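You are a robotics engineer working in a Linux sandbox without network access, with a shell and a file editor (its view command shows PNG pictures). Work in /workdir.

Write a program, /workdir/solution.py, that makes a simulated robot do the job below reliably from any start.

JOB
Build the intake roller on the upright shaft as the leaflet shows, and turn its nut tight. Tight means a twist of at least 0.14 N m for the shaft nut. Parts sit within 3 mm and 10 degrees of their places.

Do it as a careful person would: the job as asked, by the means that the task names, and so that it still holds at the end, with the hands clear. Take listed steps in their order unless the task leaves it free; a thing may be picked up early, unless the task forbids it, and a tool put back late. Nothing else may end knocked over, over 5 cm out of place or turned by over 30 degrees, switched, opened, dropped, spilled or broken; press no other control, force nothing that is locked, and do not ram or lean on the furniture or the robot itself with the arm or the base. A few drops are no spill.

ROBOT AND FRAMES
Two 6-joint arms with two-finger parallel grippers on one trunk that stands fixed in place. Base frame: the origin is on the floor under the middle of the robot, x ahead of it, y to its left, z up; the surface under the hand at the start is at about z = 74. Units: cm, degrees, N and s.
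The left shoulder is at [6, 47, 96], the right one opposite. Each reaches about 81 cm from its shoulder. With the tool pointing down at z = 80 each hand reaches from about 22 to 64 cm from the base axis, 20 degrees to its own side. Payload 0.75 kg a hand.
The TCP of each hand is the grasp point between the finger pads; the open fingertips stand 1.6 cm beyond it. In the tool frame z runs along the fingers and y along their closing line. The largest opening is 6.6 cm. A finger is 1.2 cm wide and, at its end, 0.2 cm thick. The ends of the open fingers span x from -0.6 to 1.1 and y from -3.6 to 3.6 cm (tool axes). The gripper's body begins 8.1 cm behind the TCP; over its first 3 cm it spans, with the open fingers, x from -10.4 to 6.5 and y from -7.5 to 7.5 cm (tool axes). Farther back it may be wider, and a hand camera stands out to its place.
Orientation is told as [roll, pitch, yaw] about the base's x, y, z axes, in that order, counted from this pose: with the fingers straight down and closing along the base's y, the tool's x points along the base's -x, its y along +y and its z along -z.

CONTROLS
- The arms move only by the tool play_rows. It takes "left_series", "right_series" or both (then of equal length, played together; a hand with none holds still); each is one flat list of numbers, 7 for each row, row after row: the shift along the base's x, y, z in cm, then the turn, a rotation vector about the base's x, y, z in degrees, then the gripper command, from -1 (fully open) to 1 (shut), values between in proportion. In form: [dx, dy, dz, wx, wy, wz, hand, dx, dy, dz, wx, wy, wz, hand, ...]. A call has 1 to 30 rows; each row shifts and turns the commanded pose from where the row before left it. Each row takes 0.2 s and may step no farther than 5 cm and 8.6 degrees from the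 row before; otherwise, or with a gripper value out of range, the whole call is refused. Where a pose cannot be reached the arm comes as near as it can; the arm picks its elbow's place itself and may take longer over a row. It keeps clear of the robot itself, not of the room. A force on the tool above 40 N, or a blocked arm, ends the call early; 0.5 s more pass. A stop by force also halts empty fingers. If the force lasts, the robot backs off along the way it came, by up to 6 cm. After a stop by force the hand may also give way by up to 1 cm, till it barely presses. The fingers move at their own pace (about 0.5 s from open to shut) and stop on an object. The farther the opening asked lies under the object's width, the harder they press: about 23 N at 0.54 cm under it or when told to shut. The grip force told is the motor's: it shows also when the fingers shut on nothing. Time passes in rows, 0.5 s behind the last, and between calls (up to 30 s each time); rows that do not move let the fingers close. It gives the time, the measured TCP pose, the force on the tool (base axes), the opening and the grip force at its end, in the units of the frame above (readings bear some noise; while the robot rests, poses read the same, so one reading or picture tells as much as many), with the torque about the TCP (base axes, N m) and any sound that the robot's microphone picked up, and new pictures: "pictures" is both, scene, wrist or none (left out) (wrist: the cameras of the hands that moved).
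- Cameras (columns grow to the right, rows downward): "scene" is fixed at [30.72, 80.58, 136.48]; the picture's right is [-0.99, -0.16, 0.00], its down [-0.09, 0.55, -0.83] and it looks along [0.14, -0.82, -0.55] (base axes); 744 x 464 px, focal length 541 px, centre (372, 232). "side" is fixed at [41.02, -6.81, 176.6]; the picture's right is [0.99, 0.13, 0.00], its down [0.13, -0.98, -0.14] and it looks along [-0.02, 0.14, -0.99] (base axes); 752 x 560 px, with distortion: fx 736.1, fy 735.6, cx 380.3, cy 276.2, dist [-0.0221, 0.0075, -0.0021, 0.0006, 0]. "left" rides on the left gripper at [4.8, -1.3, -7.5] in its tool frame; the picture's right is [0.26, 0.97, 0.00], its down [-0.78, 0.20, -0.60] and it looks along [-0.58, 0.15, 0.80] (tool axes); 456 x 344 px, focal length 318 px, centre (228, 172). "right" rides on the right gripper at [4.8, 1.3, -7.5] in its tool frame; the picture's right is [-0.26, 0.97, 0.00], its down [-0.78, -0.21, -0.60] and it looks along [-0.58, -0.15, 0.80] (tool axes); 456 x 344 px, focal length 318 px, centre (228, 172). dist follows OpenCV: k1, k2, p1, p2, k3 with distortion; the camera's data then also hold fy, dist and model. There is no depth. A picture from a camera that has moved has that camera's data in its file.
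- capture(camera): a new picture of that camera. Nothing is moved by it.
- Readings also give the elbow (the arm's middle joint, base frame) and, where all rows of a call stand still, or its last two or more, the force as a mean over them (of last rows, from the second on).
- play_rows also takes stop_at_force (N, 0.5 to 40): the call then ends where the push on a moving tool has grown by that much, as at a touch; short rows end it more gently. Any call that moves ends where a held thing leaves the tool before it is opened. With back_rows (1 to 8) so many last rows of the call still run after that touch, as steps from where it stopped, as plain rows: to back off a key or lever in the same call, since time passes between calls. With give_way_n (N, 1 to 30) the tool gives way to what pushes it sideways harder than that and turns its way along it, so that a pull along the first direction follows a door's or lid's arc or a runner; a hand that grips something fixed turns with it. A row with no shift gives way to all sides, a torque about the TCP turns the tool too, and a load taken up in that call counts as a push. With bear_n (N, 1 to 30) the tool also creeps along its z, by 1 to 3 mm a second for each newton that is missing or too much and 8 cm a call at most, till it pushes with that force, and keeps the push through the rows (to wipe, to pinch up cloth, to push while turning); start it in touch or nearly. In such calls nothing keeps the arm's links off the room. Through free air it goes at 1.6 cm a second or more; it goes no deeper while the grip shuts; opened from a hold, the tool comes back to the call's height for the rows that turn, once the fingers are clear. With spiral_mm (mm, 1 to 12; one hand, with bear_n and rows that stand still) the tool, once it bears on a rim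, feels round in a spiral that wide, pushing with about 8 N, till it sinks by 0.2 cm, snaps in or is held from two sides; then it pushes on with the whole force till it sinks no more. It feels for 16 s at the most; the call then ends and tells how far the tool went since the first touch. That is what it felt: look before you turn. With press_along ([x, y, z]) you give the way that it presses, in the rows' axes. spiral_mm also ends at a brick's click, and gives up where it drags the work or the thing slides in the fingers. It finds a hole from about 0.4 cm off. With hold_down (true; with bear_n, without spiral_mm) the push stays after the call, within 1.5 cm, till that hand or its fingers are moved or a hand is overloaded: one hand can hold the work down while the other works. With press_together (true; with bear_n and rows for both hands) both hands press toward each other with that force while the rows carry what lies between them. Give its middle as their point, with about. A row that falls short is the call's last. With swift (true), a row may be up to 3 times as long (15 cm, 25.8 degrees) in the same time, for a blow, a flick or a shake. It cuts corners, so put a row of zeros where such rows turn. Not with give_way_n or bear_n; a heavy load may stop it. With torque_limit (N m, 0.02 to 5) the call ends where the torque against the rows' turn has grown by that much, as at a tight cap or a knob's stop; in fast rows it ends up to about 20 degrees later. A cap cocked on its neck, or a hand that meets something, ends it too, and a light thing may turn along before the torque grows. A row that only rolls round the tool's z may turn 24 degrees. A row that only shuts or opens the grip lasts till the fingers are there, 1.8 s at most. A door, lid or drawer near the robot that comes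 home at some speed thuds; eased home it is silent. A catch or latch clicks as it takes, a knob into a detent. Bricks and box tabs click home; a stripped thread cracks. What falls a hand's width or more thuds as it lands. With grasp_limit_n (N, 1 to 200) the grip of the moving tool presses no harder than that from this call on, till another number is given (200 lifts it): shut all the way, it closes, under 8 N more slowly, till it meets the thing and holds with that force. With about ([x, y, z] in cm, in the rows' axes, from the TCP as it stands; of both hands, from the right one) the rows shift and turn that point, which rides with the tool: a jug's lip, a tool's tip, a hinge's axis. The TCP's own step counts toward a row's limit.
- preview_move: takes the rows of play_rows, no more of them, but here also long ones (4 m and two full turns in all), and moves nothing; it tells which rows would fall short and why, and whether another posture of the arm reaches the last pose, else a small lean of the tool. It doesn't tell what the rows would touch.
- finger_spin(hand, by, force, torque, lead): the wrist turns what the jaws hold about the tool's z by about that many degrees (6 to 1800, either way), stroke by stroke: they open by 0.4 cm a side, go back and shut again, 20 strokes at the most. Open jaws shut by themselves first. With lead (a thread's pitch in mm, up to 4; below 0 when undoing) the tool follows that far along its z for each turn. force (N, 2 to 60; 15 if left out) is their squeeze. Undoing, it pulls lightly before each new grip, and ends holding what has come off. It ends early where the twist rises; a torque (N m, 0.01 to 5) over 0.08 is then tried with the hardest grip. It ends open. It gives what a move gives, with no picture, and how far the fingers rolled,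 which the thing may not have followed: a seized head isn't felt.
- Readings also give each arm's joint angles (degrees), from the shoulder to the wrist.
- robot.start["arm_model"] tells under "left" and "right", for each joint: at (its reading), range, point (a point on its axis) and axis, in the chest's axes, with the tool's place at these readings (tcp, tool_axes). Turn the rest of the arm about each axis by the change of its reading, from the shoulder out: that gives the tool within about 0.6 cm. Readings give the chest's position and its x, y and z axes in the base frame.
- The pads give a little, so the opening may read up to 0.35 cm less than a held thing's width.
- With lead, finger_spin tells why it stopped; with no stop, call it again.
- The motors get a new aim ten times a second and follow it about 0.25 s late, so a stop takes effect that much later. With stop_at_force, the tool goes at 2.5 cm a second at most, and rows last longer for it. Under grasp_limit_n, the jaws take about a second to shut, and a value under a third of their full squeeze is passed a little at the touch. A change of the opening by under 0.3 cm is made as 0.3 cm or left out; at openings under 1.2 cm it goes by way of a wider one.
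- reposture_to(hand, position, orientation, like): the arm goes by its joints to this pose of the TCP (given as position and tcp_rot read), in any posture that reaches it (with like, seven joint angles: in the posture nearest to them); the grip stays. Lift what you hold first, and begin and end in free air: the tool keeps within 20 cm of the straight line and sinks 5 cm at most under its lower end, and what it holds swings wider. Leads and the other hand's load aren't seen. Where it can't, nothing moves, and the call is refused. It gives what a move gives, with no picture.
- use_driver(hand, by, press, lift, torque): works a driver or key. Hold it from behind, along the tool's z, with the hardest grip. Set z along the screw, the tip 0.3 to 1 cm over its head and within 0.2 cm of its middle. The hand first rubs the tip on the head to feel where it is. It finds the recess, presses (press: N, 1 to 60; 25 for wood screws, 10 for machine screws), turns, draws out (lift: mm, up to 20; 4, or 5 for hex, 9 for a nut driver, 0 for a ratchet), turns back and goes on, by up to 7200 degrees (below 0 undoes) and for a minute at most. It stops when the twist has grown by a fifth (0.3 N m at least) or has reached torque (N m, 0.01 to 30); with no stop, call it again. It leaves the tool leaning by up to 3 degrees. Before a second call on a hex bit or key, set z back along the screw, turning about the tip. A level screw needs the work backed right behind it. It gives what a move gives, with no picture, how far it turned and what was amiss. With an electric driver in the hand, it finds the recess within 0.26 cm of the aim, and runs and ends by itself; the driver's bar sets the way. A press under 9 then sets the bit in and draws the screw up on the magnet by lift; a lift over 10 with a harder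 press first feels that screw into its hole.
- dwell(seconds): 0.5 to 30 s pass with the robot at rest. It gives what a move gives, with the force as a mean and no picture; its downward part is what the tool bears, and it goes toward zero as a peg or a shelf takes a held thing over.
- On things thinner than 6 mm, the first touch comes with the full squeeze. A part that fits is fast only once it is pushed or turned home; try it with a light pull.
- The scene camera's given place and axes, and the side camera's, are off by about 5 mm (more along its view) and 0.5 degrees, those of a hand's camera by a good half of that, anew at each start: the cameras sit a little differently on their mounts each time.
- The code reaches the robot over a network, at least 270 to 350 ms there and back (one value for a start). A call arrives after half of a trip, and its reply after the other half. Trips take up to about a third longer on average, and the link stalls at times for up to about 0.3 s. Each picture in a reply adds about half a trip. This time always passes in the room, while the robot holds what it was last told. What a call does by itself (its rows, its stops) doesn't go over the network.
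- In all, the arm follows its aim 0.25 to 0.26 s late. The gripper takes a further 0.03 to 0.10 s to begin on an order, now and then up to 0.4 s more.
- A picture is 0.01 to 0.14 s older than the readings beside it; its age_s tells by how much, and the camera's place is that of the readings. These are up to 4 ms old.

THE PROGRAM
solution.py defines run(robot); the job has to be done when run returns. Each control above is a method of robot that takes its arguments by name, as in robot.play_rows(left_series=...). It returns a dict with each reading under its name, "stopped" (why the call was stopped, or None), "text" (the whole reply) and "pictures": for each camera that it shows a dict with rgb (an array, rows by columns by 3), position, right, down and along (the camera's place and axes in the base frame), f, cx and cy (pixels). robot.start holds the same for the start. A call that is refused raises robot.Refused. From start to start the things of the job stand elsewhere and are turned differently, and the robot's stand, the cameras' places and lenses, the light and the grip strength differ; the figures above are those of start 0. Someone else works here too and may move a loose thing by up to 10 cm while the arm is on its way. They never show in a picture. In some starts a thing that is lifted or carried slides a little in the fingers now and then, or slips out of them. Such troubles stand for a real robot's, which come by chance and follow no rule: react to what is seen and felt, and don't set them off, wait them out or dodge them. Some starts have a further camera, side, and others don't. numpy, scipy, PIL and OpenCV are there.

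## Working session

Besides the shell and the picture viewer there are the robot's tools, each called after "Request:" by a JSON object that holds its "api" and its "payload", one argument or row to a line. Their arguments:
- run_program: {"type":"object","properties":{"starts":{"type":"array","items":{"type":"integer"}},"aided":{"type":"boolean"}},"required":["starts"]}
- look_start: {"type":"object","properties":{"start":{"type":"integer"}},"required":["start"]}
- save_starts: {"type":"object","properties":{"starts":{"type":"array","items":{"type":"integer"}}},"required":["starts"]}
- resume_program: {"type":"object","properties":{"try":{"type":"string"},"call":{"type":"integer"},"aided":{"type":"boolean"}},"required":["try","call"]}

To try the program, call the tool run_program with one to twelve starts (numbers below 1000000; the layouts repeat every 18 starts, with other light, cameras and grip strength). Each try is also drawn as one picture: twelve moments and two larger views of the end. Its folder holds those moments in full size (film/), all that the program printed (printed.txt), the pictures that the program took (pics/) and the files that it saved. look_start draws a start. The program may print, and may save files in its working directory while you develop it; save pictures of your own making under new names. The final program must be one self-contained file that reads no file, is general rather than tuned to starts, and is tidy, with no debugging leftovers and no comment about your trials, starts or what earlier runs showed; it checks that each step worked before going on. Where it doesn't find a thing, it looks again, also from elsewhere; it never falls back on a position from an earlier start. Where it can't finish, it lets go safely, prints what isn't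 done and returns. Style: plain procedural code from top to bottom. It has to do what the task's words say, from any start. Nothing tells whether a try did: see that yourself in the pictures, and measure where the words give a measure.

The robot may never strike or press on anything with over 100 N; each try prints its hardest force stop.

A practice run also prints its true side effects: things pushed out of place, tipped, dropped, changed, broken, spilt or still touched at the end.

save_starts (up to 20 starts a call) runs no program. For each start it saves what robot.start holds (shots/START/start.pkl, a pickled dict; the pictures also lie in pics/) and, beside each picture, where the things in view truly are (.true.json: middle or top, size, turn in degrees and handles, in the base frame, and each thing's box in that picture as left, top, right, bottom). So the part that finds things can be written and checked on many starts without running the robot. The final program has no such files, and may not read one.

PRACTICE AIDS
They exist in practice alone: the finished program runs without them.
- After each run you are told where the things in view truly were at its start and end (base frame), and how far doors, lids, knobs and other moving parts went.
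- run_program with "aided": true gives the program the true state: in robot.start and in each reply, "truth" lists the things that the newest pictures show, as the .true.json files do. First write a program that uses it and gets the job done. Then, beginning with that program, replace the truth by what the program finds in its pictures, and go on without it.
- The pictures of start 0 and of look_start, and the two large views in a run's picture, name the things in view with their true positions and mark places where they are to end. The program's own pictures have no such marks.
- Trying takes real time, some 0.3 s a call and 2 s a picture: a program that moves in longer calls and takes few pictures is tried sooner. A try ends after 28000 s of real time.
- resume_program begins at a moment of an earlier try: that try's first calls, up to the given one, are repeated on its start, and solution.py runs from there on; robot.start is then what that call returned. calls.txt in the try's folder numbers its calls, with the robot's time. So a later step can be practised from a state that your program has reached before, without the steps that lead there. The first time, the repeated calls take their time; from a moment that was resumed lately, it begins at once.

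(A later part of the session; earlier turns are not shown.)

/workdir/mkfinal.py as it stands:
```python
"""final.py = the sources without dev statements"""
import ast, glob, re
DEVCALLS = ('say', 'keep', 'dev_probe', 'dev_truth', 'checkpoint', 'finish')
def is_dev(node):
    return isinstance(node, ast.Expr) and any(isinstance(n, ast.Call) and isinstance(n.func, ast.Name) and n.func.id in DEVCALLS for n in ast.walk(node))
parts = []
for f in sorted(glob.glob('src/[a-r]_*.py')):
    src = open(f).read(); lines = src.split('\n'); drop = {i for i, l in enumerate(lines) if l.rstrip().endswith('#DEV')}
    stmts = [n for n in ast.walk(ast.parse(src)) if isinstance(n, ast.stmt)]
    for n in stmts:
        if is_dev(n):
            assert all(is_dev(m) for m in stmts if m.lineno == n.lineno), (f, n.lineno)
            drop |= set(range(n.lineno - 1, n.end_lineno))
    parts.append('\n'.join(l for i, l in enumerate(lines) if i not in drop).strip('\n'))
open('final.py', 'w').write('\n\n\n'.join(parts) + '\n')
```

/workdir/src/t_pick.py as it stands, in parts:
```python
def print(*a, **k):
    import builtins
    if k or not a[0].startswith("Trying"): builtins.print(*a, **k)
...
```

Request:
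{"api": "run_program", "payload": {
  "starts": [302,304,213,1,5],
  "aided": true
}}

```text
start 302: the program ran to its end; ended at 492 s after 315 calls; force stops 0; side effects: none; picture: runs/038_start302/film.png
truly, at the start (base frame, cm): belt pulley middle [51.4, -9.8, 74.8], turned 111.0 degrees; black spacer middle [51.2, 22.1, 74.8], turned -12.0 degrees; green intake wheel middle [47.5, 36.3, 75.0], turned -146.0 degrees; black spacer middle [55.2, 14.2, 74.8], turned -49.0 degrees; orange star wheel middle [48.5, 1.0, 74.7], turned 132.0 degrees; black spacer middle [37.2, 8.3, 74.8], turned 114.0 degrees; green intake wheel middle [30.3, 13.5, 75.0], turned -155.0 degrees; roller bearing middle [39.3, -13.1, 74.4], turned -102.0 degrees; shaft nut middle [40.4, -4.2, 74.7], turned 47.0 degrees; roller shaft middle [46.0, 8.0, 83.0], turned -90.0 degrees; worn wheel middle [43.0, -32.0, 75.7], turned -90.0 degrees
truly, at the end (base frame, cm): belt pulley middle [51.4, -9.8, 74.8], turned 111.0 degrees; black spacer middle [51.2, 22.1, 74.8], turned -12.0 degrees; green intake wheel middle [47.5, 36.3, 75.0], turned -146.0 degrees; black spacer middle [55.2, 14.2, 74.8], turned -49.0 degrees; orange star wheel middle [48.5, 1.0, 74.7], turned 132.0 degrees; black spacer middle [37.2, 8.3, 74.8], turned 114.0 degrees; green intake wheel middle [30.3, 13.5, 75.0], turned -155.0 degrees; roller bearing middle [30.7, 2.3, 74.4], turned -76.0 degrees; shaft nut middle [40.4, -4.2, 74.7], turned 47.0 degrees; axle nut middle [47.0, -47.0, 82.4], turned -90.0 degrees; cover nut middle [32.0, 50.0, 74.8], turned -90.0 degrees; output carrier middle [39.5, 46.0, 75.8], turned -50.0 degrees; red fork leg middle [47.0, -49.2, 81.2], turned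 -89.0 degrees; worn wheel middle [43.0, -32.0, 75.7], turned -90.0 degrees; new wheel middle [47.0, -47.0, 78.9], turned -90.0 degrees; cover nut middle [32.5, 57.0, 74.8], turned -90.0 degrees

start 304: the program ran to its end; ended at 486 s after 278 calls; force stops 0; side effects: none; picture: runs/038_start304/film.png
truly, at the start (base frame, cm): belt pulley middle [34.7, -9.1, 74.8], turned 83.0 degrees; black spacer middle [45.2, 20.0, 74.8], turned -106.0 degrees; green intake wheel middle [45.7, 9.0, 75.0], turned 177.0 degrees; black spacer middle [47.0, -17.9, 74.8], turned 173.0 degrees; orange star wheel middle [55.1, 5.5, 74.7], turned -96.0 degrees; black spacer middle [52.6, -32.5, 74.8], turned -44.0 degrees; green intake wheel middle [33.5, 9.0, 75.0], turned -48.0 degrees; roller bearing middle [65.3, -19.4, 74.4], turned -105.0 degrees; shaft nut middle [42.4, -2.7, 74.7], turned 26.0 degrees; roller shaft middle [51.0, -7.0, 83.0], turned -90.0 degrees; cover nut middle [37.0, 35.0, 74.8], turned -90.0 degrees; output carrier middle [44.5, 31.0, 75.8], turned -50.0 degrees; cover nut middle [37.5, 42.0, 74.8], turned -90.0 degrees; output bearing middle [45.0, 39.5, 74.5], turned -90.0 degrees; gearbox cover middle [56.0, 34.5, 74.4], turned -95.0 degrees
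truly, at the end (base frame, cm): belt pulley middle [34.7, -9.1, 74.8], turned 83.0 degrees; black spacer middle [45.2, 20.0, 74.8], turned -106.0 degrees; green intake wheel middle [45.7, 9.0, 75.0], turned 177.0 degrees; black spacer middle [47.0, -17.9, 74.8], turned 173.0 degrees; orange star wheel middle [55.1, 5.5, 74.7], turned -96.0 degrees; black spacer middle [52.6, -32.5, 74.8], turned -44.0 degrees; green intake wheel middle [33.5, 9.0, 75.0], turned -48.0 degrees; roller bearing middle [52.3, -24.8, 74.4], turned -55.0 degrees; shaft nut middle [42.4, -2.7, 74.7], turned 26.0 degrees; cover nut middle [37.0, 35.0, 74.8], turned -90.0 degrees; cover nut middle [37.5, 42.0, 74.8], turned -90.0 degrees; planet gear middle [38.0, 48.5, 74.5], turned -90.0 degrees; output bearing middle [45.0, 39.5, 74.5], turned -90.0 degrees; output carrier middle [44.5, 31.0, 75.8], turned -50.0 degrees; worn wheel middle [48.0, -47.0, 75.7], turned -90.0 degrees; steering motor middle [52.0, 51.0, 79.6], turned -90.0 degrees

start 213: the program ran to its end; ended at 521 s after 281 calls; force stops 0; side effects: none; picture: runs/038_start213/film.png
truly, at the start (base frame, cm): belt pulley middle [36.8, 16.0, 74.8], turned 173.0 degrees; black spacer middle [35.7, 26.0, 74.8], turned -133.0 degrees; green intake wheel middle [41.3, 31.7, 75.0], turned 89.0 degrees; black spacer middle [47.2, 11.1, 74.8], turned 12.0 degrees; orange star wheel middle [33.8, 3.6, 74.7], turned 175.0 degrees; black spacer middle [28.3, -5.4, 74.8], turned -6.0 degrees; green intake wheel middle [45.1, -8.1, 75.0], turned 171.0 degrees; roller bearing middle [61.0, 6.1, 74.4], turned 126.0 degrees; shaft nut middle [46.7, 16.2, 74.7], turned 85.0 degrees; roller shaft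 middle [46.0, 3.0, 83.0], turned -90.0 degrees; output carrier middle [39.5, 41.0, 75.8], turned -50.0 degrees; cover nut middle [32.0, 45.0, 74.8], turned -90.0 degrees; output bearing middle [40.0, 49.5, 74.5], turned -90.0 degrees; gearbox cover middle [51.0, 44.5, 74.4], turned -95.0 degrees; cover nut middle [32.5, 52.0, 74.8], turned -90.0 degrees; worn wheel middle [43.0, -37.0, 75.7], turned -90.0 degrees
truly, at the end (base frame, cm): belt pulley middle [36.8, 16.0, 74.8], turned 173.0 degrees; black spacer middle [35.7, 26.0, 74.8], turned -133.0 degrees; green intake wheel middle [41.3, 31.7, 75.0], turned 89.0 degrees; black spacer middle [47.2, 11.1, 74.8], turned 12.0 degrees; orange star wheel middle [33.8, 3.6, 74.7], turned 175.0 degrees; black spacer middle [28.3, -5.4, 74.8], turned -6.0 degrees; green intake wheel middle [45.1, -8.1, 75.0], turned 171.0 degrees; roller bearing middle [52.7, 23.5, 74.4], turned 61.0 degrees; shaft nut middle [46.7, 16.2, 74.7], turned 85.0 degrees; cover nut middle [32.0, 45.0, 74.8], turned -90.0 degrees; output carrier middle [39.5, 41.0, 75.8], turned -50.0 degrees; cover nut middle [32.5, 52.0, 74.8], turned -90.0 degrees; axle nut middle [47.0, -52.0, 82.4], turned -90.0 degrees; worn wheel middle [43.0, -37.0, 75.7], turned -90.0 degrees; output bearing middle [40.0, 49.5, 74.5], turned -90.0 degrees; red fork leg middle [47.0, -54.2, 81.2], turned -89.0 degrees

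start 1: the program ran to its end; ended at 526 s after 301 calls; force stops 0; side effects: none; picture: runs/038_start1/film.png
truly, at the start (base frame, cm): belt pulley middle [43.8, 8.4, 74.8], turned -105.0 degrees; black spacer middle [44.6, -5.8, 74.8], turned -60.0 degrees; green intake wheel middle [30.9, -13.4, 75.0], turned 8.0 degrees; black spacer middle [19.2, 1.1, 74.8], turned -105.0 degrees; orange star wheel middle [37.4, -22.0, 74.7], turned -103.0 degrees; black spacer middle [27.7, 18.2, 74.8], turned 122.0 degrees; green intake wheel middle [45.6, -12.5, 75.0], turned 16.0 degrees; roller bearing middle [23.9, -20.6, 74.4], turned 27.0 degrees; shaft nut middle [43.7, -0.2, 74.7], turned -163.0 degrees; roller shaft middle [36.0, -2.0, 83.0], turned -90.0 degrees; roller leaflet middle [65.6, 5.6, 87.3], turned -94.0 degrees; output carrier middle [29.5, 36.0, 75.8], turned -50.0 degrees; worn wheel middle [33.0, -42.0, 75.7], turned -90.0 degrees; gearbox cover middle [41.0, 39.5, 74.4], turned -95.0 degrees; cover nut middle [22.0, 40.0, 74.8], turned -90.0 degrees; output bearing middle [30.0, 44.5, 74.5], turned -90.0 degrees
truly, at the end (base frame, cm): belt pulley middle [43.8, 8.4, 74.8], turned -105.0 degrees; black spacer middle [44.6, -5.8, 74.8], turned -60.0 degrees; green intake wheel middle [30.9, -13.4, 75.0], turned 8.0 degrees; black spacer middle [19.2, 1.1, 74.8], turned -105.0 degrees; orange star wheel middle [37.4, -22.0, 74.7], turned -103.0 degrees; black spacer middle [27.7, 18.2, 74.8], turned 122.0 degrees; green intake wheel middle [45.6, -12.5, 75.0], turned 16.0 degrees; roller bearing middle [30.4, -26.9, 74.4], turned 134.0 degrees; shaft nut middle [43.7, -0.2, 74.7], turned -163.0 degrees; cover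 nut middle [22.0, 40.0, 74.8], turned -90.0 degrees; output carrier middle [29.5, 36.0, 75.8], turned -50.0 degrees; cover nut middle [22.5, 47.0, 74.8], turned -90.0 degrees; output bearing middle [30.0, 44.5, 74.5], turned -90.0 degrees; worn wheel middle [33.0, -42.0, 75.7], turned -90.0 degrees; axle nut middle [37.0, -57.0, 82.4], turned -90.0 degrees; planet gear middle [23.0, 53.5, 74.5], turned -90.0 degrees

start 5: the program ran to its end; ended at 455 s after 267 calls; force stops 0; side effects: none; picture: runs/038_start5/film.png
truly, at the start (base frame, cm): belt pulley middle [34.7, -15.1, 74.8], turned 34.0 degrees; black spacer middle [62.0, 24.0, 74.8], turned 152.0 degrees; green intake wheel middle [37.1, 5.5, 75.0], turned 51.0 degrees; black spacer middle [54.6, 25.9, 74.8], turned 93.0 degrees; orange star wheel middle [45.3, -16.9, 74.7], turned -166.0 degrees; black spacer middle [41.8, 17.3, 74.8], turned -156.0 degrees; green intake wheel middle [42.1, 24.7, 75.0], turned 78.0 degrees; roller bearing middle [45.5, 11.1, 74.4], turned -130.0 degrees; shaft nut middle [59.4, -12.2, 74.7], turned 159.0 degrees; roller shaft middle [51.0, 3.0, 83.0], turned -90.0 degrees
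truly, at the end (base frame, cm): belt pulley middle [34.7, -15.1, 74.8], turned 34.0 degrees; black spacer middle [62.0, 24.0, 74.8], turned 152.0 degrees; green intake wheel middle [37.1, 5.5, 75.0], turned 51.0 degrees; black spacer middle [54.6, 25.9, 74.8], turned 93.0 degrees; orange star wheel middle [45.3, -16.9, 74.7], turned -166.0 degrees; black spacer middle [41.8, 17.3, 74.8], turned -156.0 degrees; green intake wheel middle [42.1, 24.7, 75.0], turned 78.0 degrees; roller bearing middle [50.0, 18.7, 74.4], turned 25.0 degrees; shaft nut middle [59.4, -12.2, 74.7], turned 159.0 degrees; cover nut middle [37.0, 45.0, 74.8], turned -90.0 degrees; cover nut middle [37.5, 52.0, 74.8], turned -90.0 degrees; output carrier middle [44.5, 41.0, 75.8], turned -50.0 degrees; worn wheel middle [48.0, -37.0, 75.7], turned -90.0 degrees; axle nut middle [52.0, -52.0, 82.4], turned -90.0 degrees; output bearing middle [45.0, 49.5, 74.5], turned -90.0 degrees; planet gear middle [38.0, 58.5, 74.5], turned -90.0 degrees
```

```bash
cd /workdir; python3 t40.py 038 | cut -c1-130; grep -E -B0 '^(MISHAP|HEARD)' runs/038_*/dbg.txt | cut -c6-130; for f in runs/038_*/dbg.txt; do grep -E '^(PICK|load)' $f | awk '/^PICK/{p=$0;n=0} /^load/{n++; if(n==2) print}' ; done | python3 -c "
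import sys,re,numpy as np
for l in sys.stdin:
    v=[np.array(x.split(),float) for x in re.findall(r'\[([^\]]*)\]',l)]
    if np.linalg.norm(v[0])>.1 or np.linalg.norm(v[1])>3: print(l.strip())"
```

```text
 20 038_start1    r   93 fw -0.00 side -0.05 dz -0.05 | left fw 0.02 side -0.04 z -0.02 | ov 0.42 x 0.40 w 2.71
 20 038_start213  l  -90 fw 0.02 side 0.15 dz 0.04 | left fw 0.07 side -0.08 z 0.01 | ov 0.54 x 0.40 w 2.74
 20 038_start302  l -121 fw 0.03 side 0.10 dz -0.01 | left fw -0.02 side -0.10 z -0.04 | ov 0.51 x 0.36 w 2.70
 20 038_start304  r   94 fw -0.01 side -0.08 dz -0.03 | left fw -0.01 side -0.03 z 0.02 | ov 0.43 x 0.34 w 2.73
 20 038_start5    l  -40 fw 0.34 side 0.20 dz -0.01 | left fw 0.01 side -0.06 z 0.06 | ov 0.38 x 0.19 w 2.73
 25 038_start1    r  -54 fw 0.01 side 0.00 dz -0.00 | left fw -0.02 side 0.14 z 0.08 | ov 0.61 x 0.52 w 2.76
 25 038_start1    r  -21 fw 0.06 side 0.23 dz -0.01 | left fw -0.02 side -0.16 z -0.06 | ov 0.54 x 0.50 w 2.71
 25 038_start213  l  -83 fw 0.02 side 0.30 dz 0.05 | left fw -0.02 side -0.07 z -0.06 | ov 0.48 x 0.41 w 2.72
 25 038_start213  l   69 fw 0.01 side -0.04 dz -0.03 | left fw -0.04 side -0.15 z 0.01 | ov 0.54 x 0.43 w 2.74
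 25 038_start302  l -121 fw 0.03 side 0.16 dz 0.00 | left fw -0.07 side -0.17 z -0.01 | ov 0.57 x 0.53 w 2.74
 25 038_start302  l   15 fw -0.01 side -0.12 dz -0.01 | left fw -0.02 side 0.13 z -0.14 | ov 0.47 x 0.54 w 2.77
 25 038_start304  r  -59 fw 0.07 side 0.02 dz 0.01 | left fw -0.04 side -0.06 z -0.07 | ov 0.69 x 0.52 w 2.75
 25 038_start304  r  -27 fw 0.05 side 0.05 dz 0.00 | left fw 0.03 side -0.10 z -0.03 | ov 0.50 x 0.49 w 2.73
 25 038_start5    l   19 fw 0.15 side -0.36 dz 0.01 | left fw -0.09 side 0.10 z -0.01 | ov 0.44 x 0.41 w 2.73
 25 038_start5    l   34 fw -0.01 side -0.12 dz 0.01 | left fw -0.00 side 0.01 z 0.01 | ov 0.52 x 0.60 w 2.73
 30 038_start1    r  -45 fw 0.01 side 0.18 dz -0.03 | left fw 0.09 side -0.01 z -0.01 | ov 0.46 x 0.43 w 2.76
 30 038_start1    r  104 fw 0.05 side -0.09 dz 0.02 | left fw 0.04 side -0.10 z -0.01 | ov 0.57 x 0.58 w 2.74
 30 038_start1    r  110 fw 0.02 side -0.20 dz -0.01 | left fw -0.06 side 0.15 z -0.08 | ov 0.48 x 0.57 w 2.76
 30 038_start213  l  -87 fw 0.46 side -0.00 dz 0.08 | left fw 0.06 side 0.08 z 0.11 | ov 0.40 x -0.05 w 2.77
 30 038_start213  l   52 fw 0.01 side -0.07 dz 0.03 | left fw 0.01 side -0.09 z 0.03 | ov 0.61 x 0.54 w 2.72
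 30 038_start213  l   57 fw -0.05 side -0.08 dz 0.02 | left fw 0.03 side 0.06 z -0.10 | ov 0.58 x 0.56 w 2.74
 30 038_start213  l   68 fw 0.54 side -0.06 dz -0.00 | left fw -0.04 side -0.12 z 0.10 | ov 0.72 x 0.56 w 2.74
 30 038_start302  l -166 fw 0.15 side 0.24 dz 0.16 | left fw -0.07 side 0.07 z 0.13 | ov 0.26 x 0.27 w 2.74
 30 038_start302  l -102 fw 0.07 side 0.13 dz -0.01 | left fw -0.07 side -0.01 z -0.12 | ov 0.51 x 0.49 w 2.74
 30 038_start302  l  -68 fw 0.08 side 0.14 dz 0.03 | left fw -0.10 side -0.09 z 0.11 | ov 0.61 x 0.65 w 2.74
 30 038_start302  l   15 fw 0.03 side 0.01 dz 0.01 | left fw 0.02 side -0.01 z -0.01 | ov 0.59 x 0.50 w 2.74
 30 038_start304  r  -35 fw 0.03 side 0.18 dz 0.01 | left fw -0.04 side -0.14 z -0.05 | ov 0.51 x 0.63 w 2.75
 30 038_start304  r  -26 fw 0.07 side 0.13 dz 0.01 | left fw 0.03 side -0.15 z -0.04 | ov 0.55 x 0.66 w 2.73
 30 038_start304  r   72 fw 0.06 side -0.15 dz -0.01 | left fw -0.05 side 0.09 z -0.06 | ov 0.48 x 0.53 w 2.75
 30 038_start304  r  125 fw -0.03 side -0.00 dz 0.02 | left fw -0.03 side -0.13 z 0.11 | ov 0.65 x 0.56 w 2.73
 30 038_start5    l -110 fw 0.00 side 0.26 dz 0.03 | left fw 0.07 side 0.03 z -0.07 | ov 0.44 x 0.49 w 2.73
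 30 038_start5    l -107 fw -0.02 side 0.04 dz 0.03 | left fw -0.01 side -0.05 z -0.00 | ov 0.75 x 0.65 w 3.05
 30 038_start5    l   53 fw 0.02 side -0.09 dz 0.01 | left fw 0.04 side -0.10 z 0.13 | ov 0.65 x 0.47 w 2.73
 30 038_start5    l   55 fw 0.04 side -0.14 dz 0.00 | left fw 0.11 side 0.13 z -0.08 | ov 0.48 x 0.53 w 2.73
 40 038_start1    r   98 fw 0.01 side -0.04 dz 0.01 | left fw 0.01 side -0.14 z -0.01 | ov 0.60 x 0.57 w 2.71
 40 038_start213  l -109 fw -0.14 side 0.09 dz 0.06 | left fw -0.05 side 0.17 z 0.15 | ov 0.93 x 0.86 w 3.06
 40 038_start302  l  -15 fw 0.07 side -0.02 dz 0.03 | left fw 0.02 side -0.05 z 0.14 | ov 0.70 x 0.61 w 2.89
 40 038_start304  r  -23 fw 0.08 side 0.08 dz 0.04 | left fw 0.01 side -0.01 z -0.05 | ov 0.60 x 0.68 w 2.73
 40 038_start5    l   41 fw 0.06 side -0.12 dz -0.00 | left fw 0.08 side -0.06 z 0.00 | ov 0.53 x 0.68 w 2.75
 45 038_start1    r  133 fw 0.06 side -0.21 dz 0.01 | left fw -0.04 side 0.05 z 0.02 | ov 0.63 x 0.67 w 2.74
 45 038_start213  l  -57 fw 0.09 side 0.03 dz 0.10 | left fw 0.05 side -0.00 z 0.12 | ov 0.79 x 0.77 w 3.05
 45 038_start304  r  -16 fw 0.05 side 0.13 dz 0.00 | left fw 0.11 side -0.22 z 0.02 | ov 0.55 x 0.70 w 2.73
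 45 038_start5    l -130 fw -0.05 side 0.08 dz 0.06 | left fw 0.12 side -0.05 z 0.09 | ov 0.77 x 0.73 w 3.08
038_start1/dbg.txt:MISHAP the bearing is not where it was @137 05:32

038_start1/dbg.txt:MISHAP stopped in row 4 (right hand): the held thing left the tool @237 05:36

038_start302/dbg.txt:MISHAP stopped in row 4 (left hand): the held thing left the tool @73 05:30

038_start304/dbg.txt:MISHAP stopped in row 2 (right hand): the held thing left the tool @157 05:33
load bearing [ 0.22  0.02 -0.01] [-0.13  1.92  0.3 ] 0.86 held [0.87 0.02 1.79] 2.74
load bearing [ 0.24 -0.03  0.24] [ 0.49 -0.51 -1.96] 0.84 held [ 0.87 -0.    1.69] 2.76
```

```bash
cd /workdir; python3 mkfinal.py; python3 lint.py final.py | grep -v 'unused local'; awk 'length>120' final.py | wc -l; grep -c -E 'say\(|dev_|_pk|keep\(|DEV' final.py; diff final_036.py final.py; cp final.py solution.py; cp final.py final_039.py
```

```text
unused globals ['run']
long lines []
0
0
985c985,986
<     """The tool's pose with the fingertips round a part, just above its underside."""
---
>     """The tool's pose with the fingertips round a part, just above its underside.
>     The flat bearing is taken near the fingertips' lower corners, which would else push its flange away."""
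990c991,992
<     point = middle_of(kind, frame) + (through - below) * UP
---
>     ahead = 0.7 * s if kind == "bearing" and lean > 0 else 0.0
>     point = middle_of(kind, frame) + (through - below) * UP + ahead * about(2, heading)[:, 0]
```

Request:
{"api": "run_program", "payload": {
  "starts": [312,313,314,315,316,317,318,319,320,321,322,323]
}}

```text
start 312: the program ran to its end; ended at 1252 s after 756 calls; force stops 0; side effects: none; picture: runs/039_start312/film.png
truly, at the start (base frame, cm): belt pulley middle [40.4, 10.7, 74.8], turned -60.0 degrees; black spacer middle [46.7, 10.0, 74.8], turned -88.0 degrees; green intake wheel middle [31.4, -2.8, 75.0], turned -45.0 degrees; black spacer middle [41.6, 19.1, 74.8], turned 163.0 degrees; orange star wheel middle [29.0, -15.1, 74.7], turned -172.0 degrees; black spacer middle [48.5, 5.9, 74.8], turned -96.0 degrees; green intake wheel middle [54.0, 12.4, 75.0], turned 153.0 degrees; roller bearing middle [32.9, 11.9, 74.4], turned 24.0 degrees; shaft nut middle [52.0, -14.2, 74.7], turned 88.0 degrees; roller shaft middle [46.0, -2.0, 83.0], turned -90.0 degrees; worn wheel middle [43.0, -42.0, 75.7], turned -90.0 degrees; output carrier middle [39.5, 36.0, 75.8], turned -50.0 degrees; cover nut middle [32.0, 40.0, 74.8], turned -90.0 degrees; roller leaflet middle [73.4, -6.9, 87.3], turned -96.0 degrees
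truly, at the end (base frame, cm): belt pulley middle [46.0, -2.0, 78.4], turned -96.0 degrees; black spacer middle [46.0, -2.0, 86.6], turned -45.0 degrees; green intake wheel middle [46.0, -2.0, 81.9], turned -96.0 degrees; black spacer middle [46.0, -2.0, 80.1], turned 100.0 degrees; orange star wheel middle [46.0, -2.0, 85.2], turned -95.0 degrees; black spacer middle [46.0, -2.0, 83.7], turned -157.0 degrees; green intake wheel middle [46.0, -2.0, 88.4], turned 145.0 degrees; roller bearing middle [46.0, -2.0, 89.9], turned 26.0 degrees; shaft nut middle [46.0, -2.0, 91.2], turned 134.0 degrees; output bearing middle [40.0, 44.5, 74.5], turned -90.0 degrees; planet gear middle [33.0, 53.5, 74.5], turned -90.0 degrees; worn wheel middle [43.0, -42.0, 75.7], turned -90.0 degrees; axle nut middle [47.0, -57.0, 82.4], turned -90.0 degrees; red fork leg middle [47.0, -59.2, 81.2], turned -89.0 degrees; steering motor middle [47.0, 56.0, 79.6], turned -90.0 degrees; new wheel middle [47.0, -57.0, 78.9], turned -90.0 degrees
Trying again: stopped in row 4 (right hand): the held thing left the tool.
The nut bears a twist of 0.22 N m.
The roller is built.

start 313: the program ran to its end; ended at 1157 s after 669 calls; force stops 0; side effects: none; picture: runs/039_start313/film.png
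truly, at the start (base frame, cm): belt pulley middle [35.1, -12.4, 74.8], turned 164.0 degrees; black spacer middle [30.2, 18.4, 74.8], turned -104.0 degrees; green intake wheel middle [51.4, 18.0, 75.0], turned -147.0 degrees; black spacer middle [43.5, 2.8, 74.8], turned -49.0 degrees; orange star wheel middle [47.2, -14.8, 74.7], turned -149.0 degrees; black spacer middle [44.6, -1.9, 74.8], turned 138.0 degrees; green intake wheel middle [42.8, 10.6, 75.0], turned 83.0 degrees; roller bearing middle [27.0, 0.8, 74.4], turned -54.0 degrees; shaft nut middle [28.4, -10.2, 74.7], turned -175.0 degrees; roller shaft middle [36.0, -2.0, 83.0], turned -90.0 degrees; worn wheel middle [33.0, -42.0, 75.7], turned -90.0 degrees; output carrier middle [29.5, 36.0, 75.8], turned -50.0 degrees; roller leaflet middle [68.5, -3.3, 87.3], turned -96.0 degrees; cover nut middle [22.0, 40.0, 74.8], turned -90.0 degrees
truly, at the end (base frame, cm): belt pulley middle [36.0, -2.0, 78.4], turned -157.0 degrees; black spacer middle [36.0, -2.0, 86.6], turned -65.0 degrees; green intake wheel middle [36.0, -2.0, 88.4], turned -157.0 degrees; black spacer middle [36.0, -2.0, 83.7], turned 29.0 degrees; orange star wheel middle [36.0, -2.0, 85.2], turned -157.0 degrees; black spacer middle [36.0, -2.0, 80.1], turned 85.0 degrees; green intake wheel middle [36.0, -2.0, 81.9], turned 83.0 degrees; roller bearing middle [36.0, -2.0, 89.9], turned -36.0 degrees; shaft nut middle [36.0, -2.0, 91.2], turned -122.0 degrees; cover nut middle [22.0, 40.0, 74.8], turned -90.0 degrees; worn wheel middle [33.0, -42.0, 75.7], turned -90.0 degrees; cover nut middle [22.5, 47.0, 74.8], turned -90.0 degrees; axle nut middle [37.0, -57.0, 82.4], turned -90.0 degrees; red fork leg middle [37.0, -59.2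, 81.2], turned -89.0 degrees; steering motor middle [37.0, 56.0, 79.6], turned -90.0 degrees; new wheel middle [37.0, -57.0, 78.9], turned -90.0 degrees
The nut bears a twist of 0.26 N m.
The roller is built.

start 314: the program ran to its end; ended at 1021 s after 604 calls; force stops 0; side effects: none; picture: runs/039_start314/film.png
truly, at the start (base frame, cm): belt pulley middle [57.8, -18.5, 74.8], turned 160.0 degrees; black spacer middle [43.0, 4.3, 74.8], turned 111.0 degrees; green intake wheel middle [46.3, 14.7, 75.0], turned 18.0 degrees; black spacer middle [32.6, -12.4, 74.8], turned 51.0 degrees; orange star wheel middle [43.7, -13.8, 74.7], turned -60.0 degrees; black spacer middle [40.4, -24.7, 74.8], turned -37.0 degrees; green intake wheel middle [55.9, -10.9, 75.0], turned 97.0 degrees; roller bearing middle [51.4, -21.6, 74.4], turned -101.0 degrees; shaft nut middle [26.6, -15.2, 74.7], turned -140.0 degrees; roller shaft middle [46.0, -7.0, 83.0], turned -90.0 degrees; worn wheel middle [43.0, -47.0, 75.7], turned -90.0 degrees; output carrier middle [39.5, 31.0, 75.8], turned -50.0 degrees; cover nut middle [32.0, 35.0, 74.8], turned -90.0 degrees
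truly, at the end (base frame, cm): belt pulley middle [46.0, -7.0, 78.4], turned 144.0 degrees; black spacer middle [46.0, -7.0, 86.6], turned 130.0 degrees; green intake wheel middle [46.0, -7.0, 88.4], turned -36.0 degrees; black spacer middle [46.0, -7.0, 80.1], turned 39.0 degrees; orange star wheel middle [46.0, -7.0, 85.2], turned -96.0 degrees; black spacer middle [46.0, -7.0, 83.7], turned -28.0 degrees; green intake wheel middle [46.0, -7.0, 81.9], turned 84.0 degrees; roller bearing middle [46.0, -7.0, 89.9], turned -93.0 degrees; shaft nut middle [46.0, -7.0, 91.2], turned -83.0 degrees; cover nut middle [32.0, 35.0, 74.8], turned -90.0 degrees; cover nut middle [32.5, 42.0, 74.8], turned -90.0 degrees; planet gear middle [33.0, 48.5, 74.5], turned -90.0 degrees; output bearing middle [40.0, 39.5, 74.5], turned -90.0 degrees; output carrier middle [39.5, 31.0, 75.8], turned -50.0 degrees; worn wheel middle [43.0, -47.0, 75.7], turned -90.0 degrees; steering motor middle [47.0, 51.0, 79.6], turned -90.0 degrees
The nut bears a twist of 0.22 N m.
The roller is built.

start 315: the program ran to its end; ended at 981 s after 584 calls; force stops 0; side effects: none; picture: runs/039_start315/film.png
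truly, at the start (base frame, cm): belt pulley middle [27.3, -26.5, 74.8], turned 104.0 degrees; black spacer middle [53.8, -7.1, 74.8], turned -169.0 degrees; green intake wheel middle [51.7, -32.4, 75.0], turned -66.0 degrees; black spacer middle [45.3, -36.6, 74.8], turned -68.0 degrees; orange star wheel middle [59.7, -19.6, 74.7], turned -163.0 degrees; black spacer middle [35.9, -26.0, 74.8], turned 31.0 degrees; green intake wheel middle [53.5, 5.4, 75.0], turned 151.0 degrees; roller bearing middle [44.3, -12.7, 74.4], turned -48.0 degrees; shaft nut middle [33.7, -9.1, 74.7], turned 171.0 degrees; output carrier middle [39.5, 16.0, 75.8], turned -50.0 degrees; cover nut middle [32.0, 20.0, 74.8], turned -90.0 degrees; roller shaft middle [46.0, -22.0, 83.0], turned -90.0 degrees; output bearing middle [40.0, 24.5, 74.5], turned -90.0 degrees; gearbox cover middle [51.0, 19.5, 74.4], turned -95.0 degrees; cover nut middle [32.5, 27.0, 74.8], turned -90.0 degrees; planet gear middle [33.0, 33.5, 74.5], turned -90.0 degrees
truly, at the end (base frame, cm): belt pulley middle [46.0, -22.0, 78.4], turned 85.0 degrees; black spacer middle [46.0, -22.0, 86.6], turned 167.0 degrees; green intake wheel middle [46.0, -22.0, 81.9], turned -34.0 degrees; black spacer middle [46.0, -22.0, 80.1], turned -61.0 degrees; orange star wheel middle [46.0, -22.0, 85.2], turned -154.0 degrees; black spacer middle [46.0, -22.0, 83.7], turned -3.0 degrees; green intake wheel middle [46.0, -22.0, 88.4], turned 86.0 degrees; roller bearing middle [46.0, -22.0, 89.9], turned -94.0 degrees; shaft nut middle [46.0, -22.0, 91.2], turned -125.0 degrees; planet gear middle [33.0, 33.5, 74.5], turned -90.0 degrees; cover nut middle [32.5, 27.0, 74.8], turned -90.0 degrees; roller shaft middle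 [46.0, -22.0, 83.0], turned -92.0 degrees; steering motor middle [47.0, 36.0, 79.6], turned -90.0 degrees; cover nut middle [32.0, 20.0, 74.8], turned -90.0 degrees; planet cage middle [39.5, 56.0, 75.2], turned -75.0 degrees; worn wheel middle [43.0, -62.0, 75.7], turned -90.0 degrees
Trying again: the wheel is not where it was.
The nut bears a twist of 0.32 N m.
The roller is built.

start 316: the program ran to its end; ended at 988 s after 611 calls; force stops 0; side effects: none; picture: runs/039_start316/film.png
truly, at the start (base frame, cm): belt pulley middle [41.6, -11.0, 74.8], turned -82.0 degrees; black spacer middle [28.8, -4.2, 74.8], turned 167.0 degrees; green intake wheel middle [40.4, 26.2, 75.0], turned -81.0 degrees; black spacer middle [19.0, 10.8, 74.8], turned 156.0 degrees; orange star wheel middle [41.5, 13.2, 74.7], turned -100.0 degrees; black spacer middle [27.4, 5.3, 74.8], turned 116.0 degrees; green intake wheel middle [48.4, 1.0, 75.0], turned 8.0 degrees; roller bearing middle [30.4, -16.2, 74.4], turned -177.0 degrees; shaft nut middle [47.3, -10.6, 74.7], turned 21.0 degrees; roller shaft middle [36.0, 3.0, 83.0], turned -90.0 degrees; gearbox cover middle [41.0, 44.5, 74.4], turned -95.0 degrees; output carrier middle [29.5, 41.0, 75.8], turned -50.0 degrees; worn wheel middle [33.0, -37.0, 75.7], turned -90.0 degrees; roller leaflet middle [66.9, 6.9, 87.3], turned -98.0 degrees; output bearing middle [30.0, 49.5, 74.5], turned -90.0 degrees; cover nut middle [22.0, 45.0, 74.8], turned -90.0 degrees
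truly, at the end (base frame, cm): belt pulley middle [36.0, 3.0, 78.4], turned -98.0 degrees; black spacer middle [36.0, 3.0, 80.1], turned -160.0 degrees; green intake wheel middle [36.0, 3.0, 81.9], turned -98.0 degrees; black spacer middle [36.0, 3.0, 86.6], turned -95.0 degrees; orange star wheel middle [36.0, 3.0, 85.2], turned -98.0 degrees; black spacer middle [36.0, 3.0, 83.7], turned 105.0 degrees; green intake wheel middle [36.0, 3.0, 88.4], turned 23.0 degrees; roller bearing middle [36.0, 3.0, 89.9], turned -156.0 degrees; shaft nut middle [36.0, 3.0, 91.2], turned -170.0 degrees; axle nut middle [37.0, -52.0, 82.4], turned -90.0 degrees; worn wheel middle [33.0, -37.0, 75.7], turned -90.0 degrees; output carrier middle [29.5, 41.0, 75.8], turned -50.0 degrees; red fork leg middle [37.0, -54.2, 81.2], turned -89.0 degrees; cover nut middle [22.0, 45.0, 74.8], turned -90.0 degrees; new wheel middle [37.0, -52.0, 78.9], turned -90.0 degrees; output bearing middle [30.0, 49.5, 74.5], turned -90.0 degrees
The nut bears a twist of 0.19 N m.
The roller is built.

start 317: the program ran to its end; ended at 1165 s after 696 calls; force stops 0; side effects: none; picture: runs/039_start317/film.png
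truly, at the start (base frame, cm): belt pulley middle [30.1, -27.9, 74.8], turned -12.0 degrees; black spacer middle [30.8, 6.2, 74.8], turned 37.0 degrees; green intake wheel middle [57.6, 13.3, 75.0], turned 64.0 degrees; black spacer middle [55.7, -4.8, 74.8], turned 101.0 degrees; orange star wheel middle [49.0, -18.1, 74.7], turned -38.0 degrees; black spacer middle [57.0, -14.8, 74.8], turned -39.0 degrees; green intake wheel middle [37.4, 18.9, 75.0], turned -103.0 degrees; roller bearing middle [36.8, -16.3, 74.4], turned -142.0 degrees; shaft nut middle [57.6, -26.2, 74.7], turned 90.0 degrees; roller shaft middle [46.0, -7.0, 83.0], turned -90.0 degrees; worn wheel middle [43.0, -47.0, 75.7], turned -90.0 degrees; output carrier middle [39.5, 31.0, 75.8], turned -50.0 degrees
truly, at the end (base frame, cm): belt pulley middle [46.0, -7.0, 78.4], turned 86.0 degrees; black spacer middle [46.0, -7.0, 80.1], turned 15.0 degrees; green intake wheel middle [46.0, -7.0, 88.4], turned 26.0 degrees; black spacer middle [46.0, -7.0, 86.6], turned 124.0 degrees; orange star wheel middle [46.0, -7.0, 85.2], turned -34.0 degrees; black spacer middle [46.0, -7.0, 83.7], turned -31.0 degrees; green intake wheel middle [46.0, -7.0, 81.9], turned -154.0 degrees; roller bearing middle [46.0, -7.0, 89.9], turned -93.0 degrees; shaft nut middle [46.0, -7.0, 91.2], turned -178.0 degrees; cover nut middle [32.0, 35.0, 74.8], turned -90.0 degrees; cover nut middle [32.5, 42.0, 74.8], turned -90.0 degrees; planet gear middle [33.0, 48.5, 74.5], turned -90.0 degrees; output bearing middle [40.0, 39.5, 74.5], turned -90.0 degrees; output carrier middle [39.5, 31.0, 75.8], turned -50.0 degrees; worn wheel middle [43.0, -47.0, 75.7], turned -90.0 degrees; steering motor middle [47.0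, 51.0, 79.6], turned -90.0 degrees
The nut bears a twist of 0.31 N m.
The roller is built.

start 318: the program ran to its end; ended at 1064 s after 621 calls; force stops 0; side effects: none; picture: runs/039_start318/film.png
truly, at the start (base frame, cm): belt pulley middle [35.7, 1.3, 74.8], turned -30.0 degrees; black spacer middle [57.8, -14.0, 74.8], turned -94.0 degrees; green intake wheel middle [42.0, 29.5, 75.0], turned -66.0 degrees; black spacer middle [55.8, 20.8, 74.8], turned 97.0 degrees; orange star wheel middle [30.9, 11.8, 74.7], turned -75.0 degrees; black spacer middle [50.6, 19.0, 74.8], turned -70.0 degrees; green intake wheel middle [29.0, 34.6, 75.0], turned 164.0 degrees; roller bearing middle [43.5, 18.3, 74.4], turned 5.0 degrees; shaft nut middle [39.0, -12.4, 74.7], turned 6.0 degrees; roller shaft middle [46.0, 8.0, 83.0], turned -90.0 degrees; output carrier middle [39.5, 46.0, 75.8], turned -50.0 degrees; cover nut middle [32.0, 50.0, 74.8], turned -90.0 degrees; gearbox cover middle [51.0, 49.5, 74.4], turned -95.0 degrees; output bearing middle [40.0, 54.5, 74.5], turned -90.0 degrees; worn wheel middle [43.0, -32.0, 75.7], turned -90.0 degrees; cover nut middle [32.5, 57.0, 74.8], turned -90.0 degrees
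truly, at the end (base frame, cm): belt pulley middle [46.0, 8.0, 78.4], turned -37.0 degrees; black spacer middle [46.0, 8.0, 86.6], turned -87.0 degrees; green intake wheel middle [46.0, 8.0, 81.9], turned -97.0 degrees; black spacer middle [46.0, 8.1, 80.1], turned 69.0 degrees; orange star wheel middle [46.0, 8.0, 85.2], turned -98.0 degrees; black spacer middle [46.0, 8.0, 83.7], turned -92.0 degrees; green intake wheel middle [46.0, 8.0, 88.4], turned -97.0 degrees; roller bearing middle [46.0, 8.0, 89.9], turned -36.0 degrees; shaft nut middle [46.0, 8.0, 91.2], turned 96.0 degrees; axle nut middle [47.0, -47.0, 82.4], turned -90.0 degrees; cover nut middle [32.0, 50.0, 74.8], turned -90.0 degrees; red fork leg middle [47.0, -49.2, 81.2], turned -89.0 degrees; output carrier middle [39.5, 46.0, 75.8], turned -50.0 degrees; worn wheel middle [43.0, -32.0, 75.7], turned -90.0 degrees; new wheel middle [47.0, -47.0, 78.9], turned -90.0 degrees; cover nut middle [32.5, 57.0, 74.8], turned -90.0 degrees
Trying again: the spacer is not where it was.
The nut bears a twist of 0.22 N m.
The roller is built.

start 319: the program ran to its end; ended at 1165 s after 710 calls; force stops 0; side effects: none; picture: runs/039_start319/film.png
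truly, at the start (base frame, cm): belt pulley middle [36.4, 7.0, 74.8], turned -112.0 degrees; black spacer middle [29.7, -0.4, 74.8], turned 25.0 degrees; green intake wheel middle [48.4, 14.8, 75.0], turned 4.0 degrees; black spacer middle [37.8, 22.3, 74.8], turned -87.0 degrees; orange star wheel middle [38.9, -23.6, 74.7], turned -41.0 degrees; black spacer middle [46.4, 26.7, 74.8], turned 15.0 degrees; green intake wheel middle [27.5, 18.5, 75.0], turned -3.0 degrees; roller bearing middle [41.5, -10.8, 74.4], turned 4.0 degrees; shaft nut middle [50.9, -1.9, 74.7], turned 29.0 degrees; roller shaft middle [41.0, -2.0, 83.0], turned -90.0 degrees; roller leaflet middle [66.2, -2.8, 87.3], turned -83.0 degrees; output carrier middle [34.5, 36.0, 75.8], turned -50.0 degrees; worn wheel middle [38.0, -42.0, 75.7], turned -90.0 degrees; cover nut middle [27.0, 40.0, 74.8], turned -90.0 degrees; gearbox cover middle [46.0, 39.5, 74.4], turned -95.0 degrees; output bearing middle [35.0, 44.5, 74.5], turned -90.0 degrees
truly, at the end (base frame, cm): belt pulley middle [41.0, -2.0, 78.4], turned -156.0 degrees; black spacer middle [41.0, -2.0, 80.1], turned 5.0 degrees; green intake wheel middle [41.0, -2.0, 88.4], turned 23.0 degrees; black spacer middle [41.0, -2.0, 83.7], turned -18.0 degrees; orange star wheel middle [41.0, -2.0, 85.2], turned -96.0 degrees; black spacer middle [41.0, -2.0, 86.6], turned -7.0 degrees; green intake wheel middle [41.0, -2.0, 81.9], turned -36.0 degrees; roller bearing middle [41.0, -2.0, 89.9], turned 25.0 degrees; shaft nut middle [41.0, -2.0, 91.2], turned 92.0 degrees; cover nut middle [27.0, 40.0, 74.8], turned -90.0 degrees; cover nut middle [27.5, 47.0, 74.8], turned -90.0 degrees; output carrier middle [34.5, 36.0, 75.8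], turned -50.0 degrees; output bearing middle [35.0, 44.5, 74.5], turned -90.0 degrees; worn wheel middle [38.0, -42.0, 75.7], turned -90.0 degrees; planet gear middle [28.0, 53.5, 74.5], turned -90.0 degrees; axle nut middle [42.0, -57.0, 82.4], turned -90.0 degrees
Trying again: the spacer is not where it was.
The nut bears a twist of 0.25 N m.
The roller is built.

start 320: the program ran to its end; ended at 994 s after 622 calls; force stops 0; side effects: none; picture: runs/039_start320/film.png
truly, at the start (base frame, cm): belt pulley middle [51.4, -9.8, 74.8], turned 111.0 degrees; black spacer middle [51.2, 22.1, 74.8], turned -12.0 degrees; green intake wheel middle [47.5, 36.3, 75.0], turned -146.0 degrees; black spacer middle [55.2, 14.2, 74.8], turned -49.0 degrees; orange star wheel middle [48.5, 1.0, 74.7], turned 132.0 degrees; black spacer middle [37.2, 8.3, 74.8], turned 114.0 degrees; green intake wheel middle [30.3, 13.5, 75.0], turned -155.0 degrees; roller bearing middle [39.3, -13.1, 74.4], turned -102.0 degrees; shaft nut middle [40.4, -4.2, 74.7], turned 47.0 degrees; roller shaft middle [46.0, 8.0, 83.0], turned -90.0 degrees; output carrier middle [39.5, 46.0, 75.8], turned -50.0 degrees; cover nut middle [32.0, 50.0, 74.8], turned -90.0 degrees; worn wheel middle [43.0, -32.0, 75.7], turned -90.0 degrees
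truly, at the end (base frame, cm): belt pulley middle [46.0, 8.0, 78.4], turned 143.0 degrees; black spacer middle [46.0, 8.0, 83.7], turned -36.0 degrees; green intake wheel middle [46.0, 8.0, 88.4], turned -157.0 degrees; black spacer middle [46.0, 8.0, 80.1], turned -60.0 degrees; orange star wheel middle [46.0, 8.0, 85.2], turned -157.0 degrees; black spacer middle [46.0, 8.0, 86.6], turned 119.0 degrees; green intake wheel middle [46.0, 8.0, 81.9], turned -156.0 degrees; roller bearing middle [46.0, 8.0, 89.9], turned -96.0 degrees; shaft nut middle [46.0, 8.0, 91.2], turned 123.0 degrees; cover nut middle [32.0, 50.0, 74.8], turned -90.0 degrees; axle nut middle [47.0, -47.0, 82.4], turned -90.0 degrees; output carrier middle [39.5, 46.0, 75.8], turned -50.0 degrees; red fork leg middle [47.0, -49.2, 81.2], turned -89.0 degrees; worn wheel middle [43.0, -32.0, 75.7], turned -90.0 degrees; cover nut middle [32.5, 57.0, 74.8], turned -90.0 degrees; new wheel middle [47.0, -47.0, 78.9], turned -90.0 degrees
The nut bears a twist of 0.25 N m.
The roller is built.

start 321: the program ran to its end; ended at 1062 s after 688 calls; force stops 0; side effects: none; picture: runs/039_start321/film.png
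truly, at the start (base frame, cm): belt pulley middle [36.8, 16.0, 74.8], turned 173.0 degrees; black spacer middle [35.7, 26.0, 74.8], turned -133.0 degrees; green intake wheel middle [41.3, 31.7, 75.0], turned 89.0 degrees; black spacer middle [47.2, 11.1, 74.8], turned 12.0 degrees; orange star wheel middle [33.8, 3.6, 74.7], turned 175.0 degrees; black spacer middle [28.3, -5.4, 74.8], turned -6.0 degrees; green intake wheel middle [45.1, -8.1, 75.0], turned 171.0 degrees; roller bearing middle [61.0, 6.1, 74.4], turned 126.0 degrees; shaft nut middle [46.7, 16.2, 74.7], turned 85.0 degrees; roller shaft middle [46.0, 3.0, 83.0], turned -90.0 degrees; output carrier middle [39.5, 41.0, 75.8], turned -50.0 degrees; cover nut middle [32.0, 45.0, 74.8], turned -90.0 degrees; worn wheel middle [43.0, -37.0, 75.7], turned -90.0 degrees
truly, at the end (base frame, cm): belt pulley middle [46.0, 3.0, 78.4], turned 84.0 degrees; black spacer middle [46.0, 3.0, 83.7], turned 129.0 degrees; green intake wheel middle [46.0, 3.0, 81.9], turned 143.0 degrees; black spacer middle [46.0, 3.0, 86.6], turned 49.0 degrees; orange star wheel middle [46.0, 3.0, 85.2], turned 143.0 degrees; black spacer middle [46.0, 3.0, 80.1], turned 3.0 degrees; green intake wheel middle [46.0, 3.0, 88.4], turned 144.0 degrees; roller bearing middle [46.0, 3.0, 89.9], turned 145.0 degrees; shaft nut middle [46.0, 3.0, 91.2], turned 68.0 degrees; output carrier middle [39.5, 41.0, 75.8], turned -50.0 degrees; axle nut middle [47.0, -52.0, 82.4], turned -90.0 degrees; worn wheel middle [43.0, -37.0, 75.7], turned -90.0 degrees; red fork leg middle [47.0, -54.2, 81.2], turned -89.0 degrees; new wheel middle [47.0, -52.0, 78.9], turned -90.0 degrees; gearbox cover middle [51.0, 44.5, 74.4], turned -95.0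 degrees; steering motor middle [47.0, 61.0, 79.6], turned -90.0 degrees
The nut bears a twist of 0.24 N m.
The roller is built.

start 322: the program ran to its end; ended at 1232 s after 744 calls; force stops 0; side effects: none; picture: runs/039_start322/film.png
truly, at the start (base frame, cm): belt pulley middle [34.7, -9.1, 74.8], turned 83.0 degrees; black spacer middle [45.2, 20.0, 74.8], turned -106.0 degrees; green intake wheel middle [45.7, 9.0, 75.0], turned 177.0 degrees; black spacer middle [47.0, -17.9, 74.8], turned 173.0 degrees; orange star wheel middle [55.1, 5.5, 74.7], turned -96.0 degrees; black spacer middle [52.6, -32.5, 74.8], turned -44.0 degrees; green intake wheel middle [33.5, 9.0, 75.0], turned -48.0 degrees; roller bearing middle [65.3, -19.4, 74.4], turned -105.0 degrees; shaft nut middle [42.4, -2.7, 74.7], turned 26.0 degrees; output carrier middle [44.5, 31.0, 75.8], turned -50.0 degrees; cover nut middle [37.0, 35.0, 74.8], turned -90.0 degrees; output bearing middle [45.0, 39.5, 74.5], turned -90.0 degrees; cover nut middle [37.5, 42.0, 74.8], turned -90.0 degrees; roller shaft middle [51.0, -7.0, 83.0], turned -90.0 degrees; gearbox cover middle [56.0, 34.5, 74.4], turned -95.0 degrees; planet gear middle [38.0, 48.5, 74.5], turned -90.0 degrees
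truly, at the end (base frame, cm): belt pulley middle [51.0, -7.0, 78.4], turned 144.0 degrees; black spacer middle [51.0, -6.9, 86.6], turned 155.0 degrees; green intake wheel middle [51.0, -7.0, 88.4], turned 145.0 degrees; black spacer middle [51.0, -7.0, 80.1], turned 118.0 degrees; orange star wheel middle [51.0, -7.0, 85.2], turned -95.0 degrees; black spacer middle [51.0, -7.0, 83.7], turned -85.0 degrees; green intake wheel middle [51.0, -7.0, 81.9], turned -95.0 degrees; roller bearing middle [51.0, -7.0, 89.9], turned -94.0 degrees; shaft nut middle [51.0, -7.0, 91.2], turned -25.0 degrees; cover nut middle [37.0, 35.0, 74.8], turned -90.0 degrees; cover nut middle [37.5, 42.0, 74.8], turned -90.0 degrees; planet gear middle [38.0, 48.5, 74.5], turned -90.0 degrees; output bearing middle [45.0, 39.5, 74.5], turned -90.0 degrees; worn wheel middle [48.0, -47.0, 75.7], turned -90.0 degrees; steering motor middle [52.0, 51.0, 79.6], turned -90.0 degrees; axle nut middle [52.0, -62.0, 82.4], turned -90.0 degrees
Trying again: the nut is not where it was.
The nut bears a twist of 0.24 N m.
The roller is built.

start 323: the program ran to its end; ended at 1306 s after 766 calls; force stops 0; side effects: none; picture: runs/039_start323/film.png
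truly, at the start (base frame, cm): belt pulley middle [29.8, -25.6, 74.8], turned 132.0 degrees; black spacer middle [59.2, -2.4, 74.8], turned -145.0 degrees; green intake wheel middle [58.9, 8.2, 75.0], turned -38.0 degrees; black spacer middle [49.1, -15.2, 74.8], turned -24.0 degrees; orange star wheel middle [61.8, -18.0, 74.7], turned 114.0 degrees; black spacer middle [38.5, 13.2, 74.8], turned 158.0 degrees; green intake wheel middle [29.1, -3.9, 75.0], turned -128.0 degrees; roller bearing middle [46.9, 5.0, 74.4], turned -42.0 degrees; shaft nut middle [43.7, -31.6, 74.7], turned -78.0 degrees; roller shaft middle [46.0, -7.0, 83.0], turned -90.0 degrees; worn wheel middle [43.0, -47.0, 75.7], turned -90.0 degrees; output carrier middle [39.5, 31.0, 75.8], turned -50.0 degrees; cover nut middle [32.0, 35.0, 74.8], turned -90.0 degrees
truly, at the end (base frame, cm): belt pulley middle [46.0, -7.0, 78.4], turned -94.0 degrees; black spacer middle [46.0, -7.0, 86.6], turned -126.0 degrees; green intake wheel middle [46.0, -7.0, 88.4], turned -35.0 degrees; black spacer middle [46.0, -7.0, 80.1], turned -47.0 degrees; orange star wheel middle [46.0, -7.0, 85.2], turned 146.0 degrees; black spacer middle [46.0, -7.0, 83.7], turned 131.0 degrees; green intake wheel middle [46.0, -7.0, 81.9], turned -153.0 degrees; roller bearing middle [46.0, -7.0, 89.9], turned -34.0 degrees; shaft nut middle [46.0, -7.0, 91.2], turned 11.0 degrees; output carrier middle [39.5, 31.0, 75.8], turned -50.0 degrees; worn wheel middle [43.0, -47.0, 75.7], turned -90.0 degrees; steering motor middle [47.0, 51.0, 79.6], turned -90.0 degrees; gearbox cover middle [51.0, 34.5, 74.4], turned -95.0 degrees; red fork leg middle [47.0, -64.2, 81.2], turned -89.0 degrees; roller shaft middle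 [46.0, -7.0, 83.0], turned -92.0 degrees
Trying again: the pulley is not where it was.
Trying again: stopped in row 3 (right hand): the held thing left the tool.
The nut bears a twist of 0.32 N m.
The roller is built.
```

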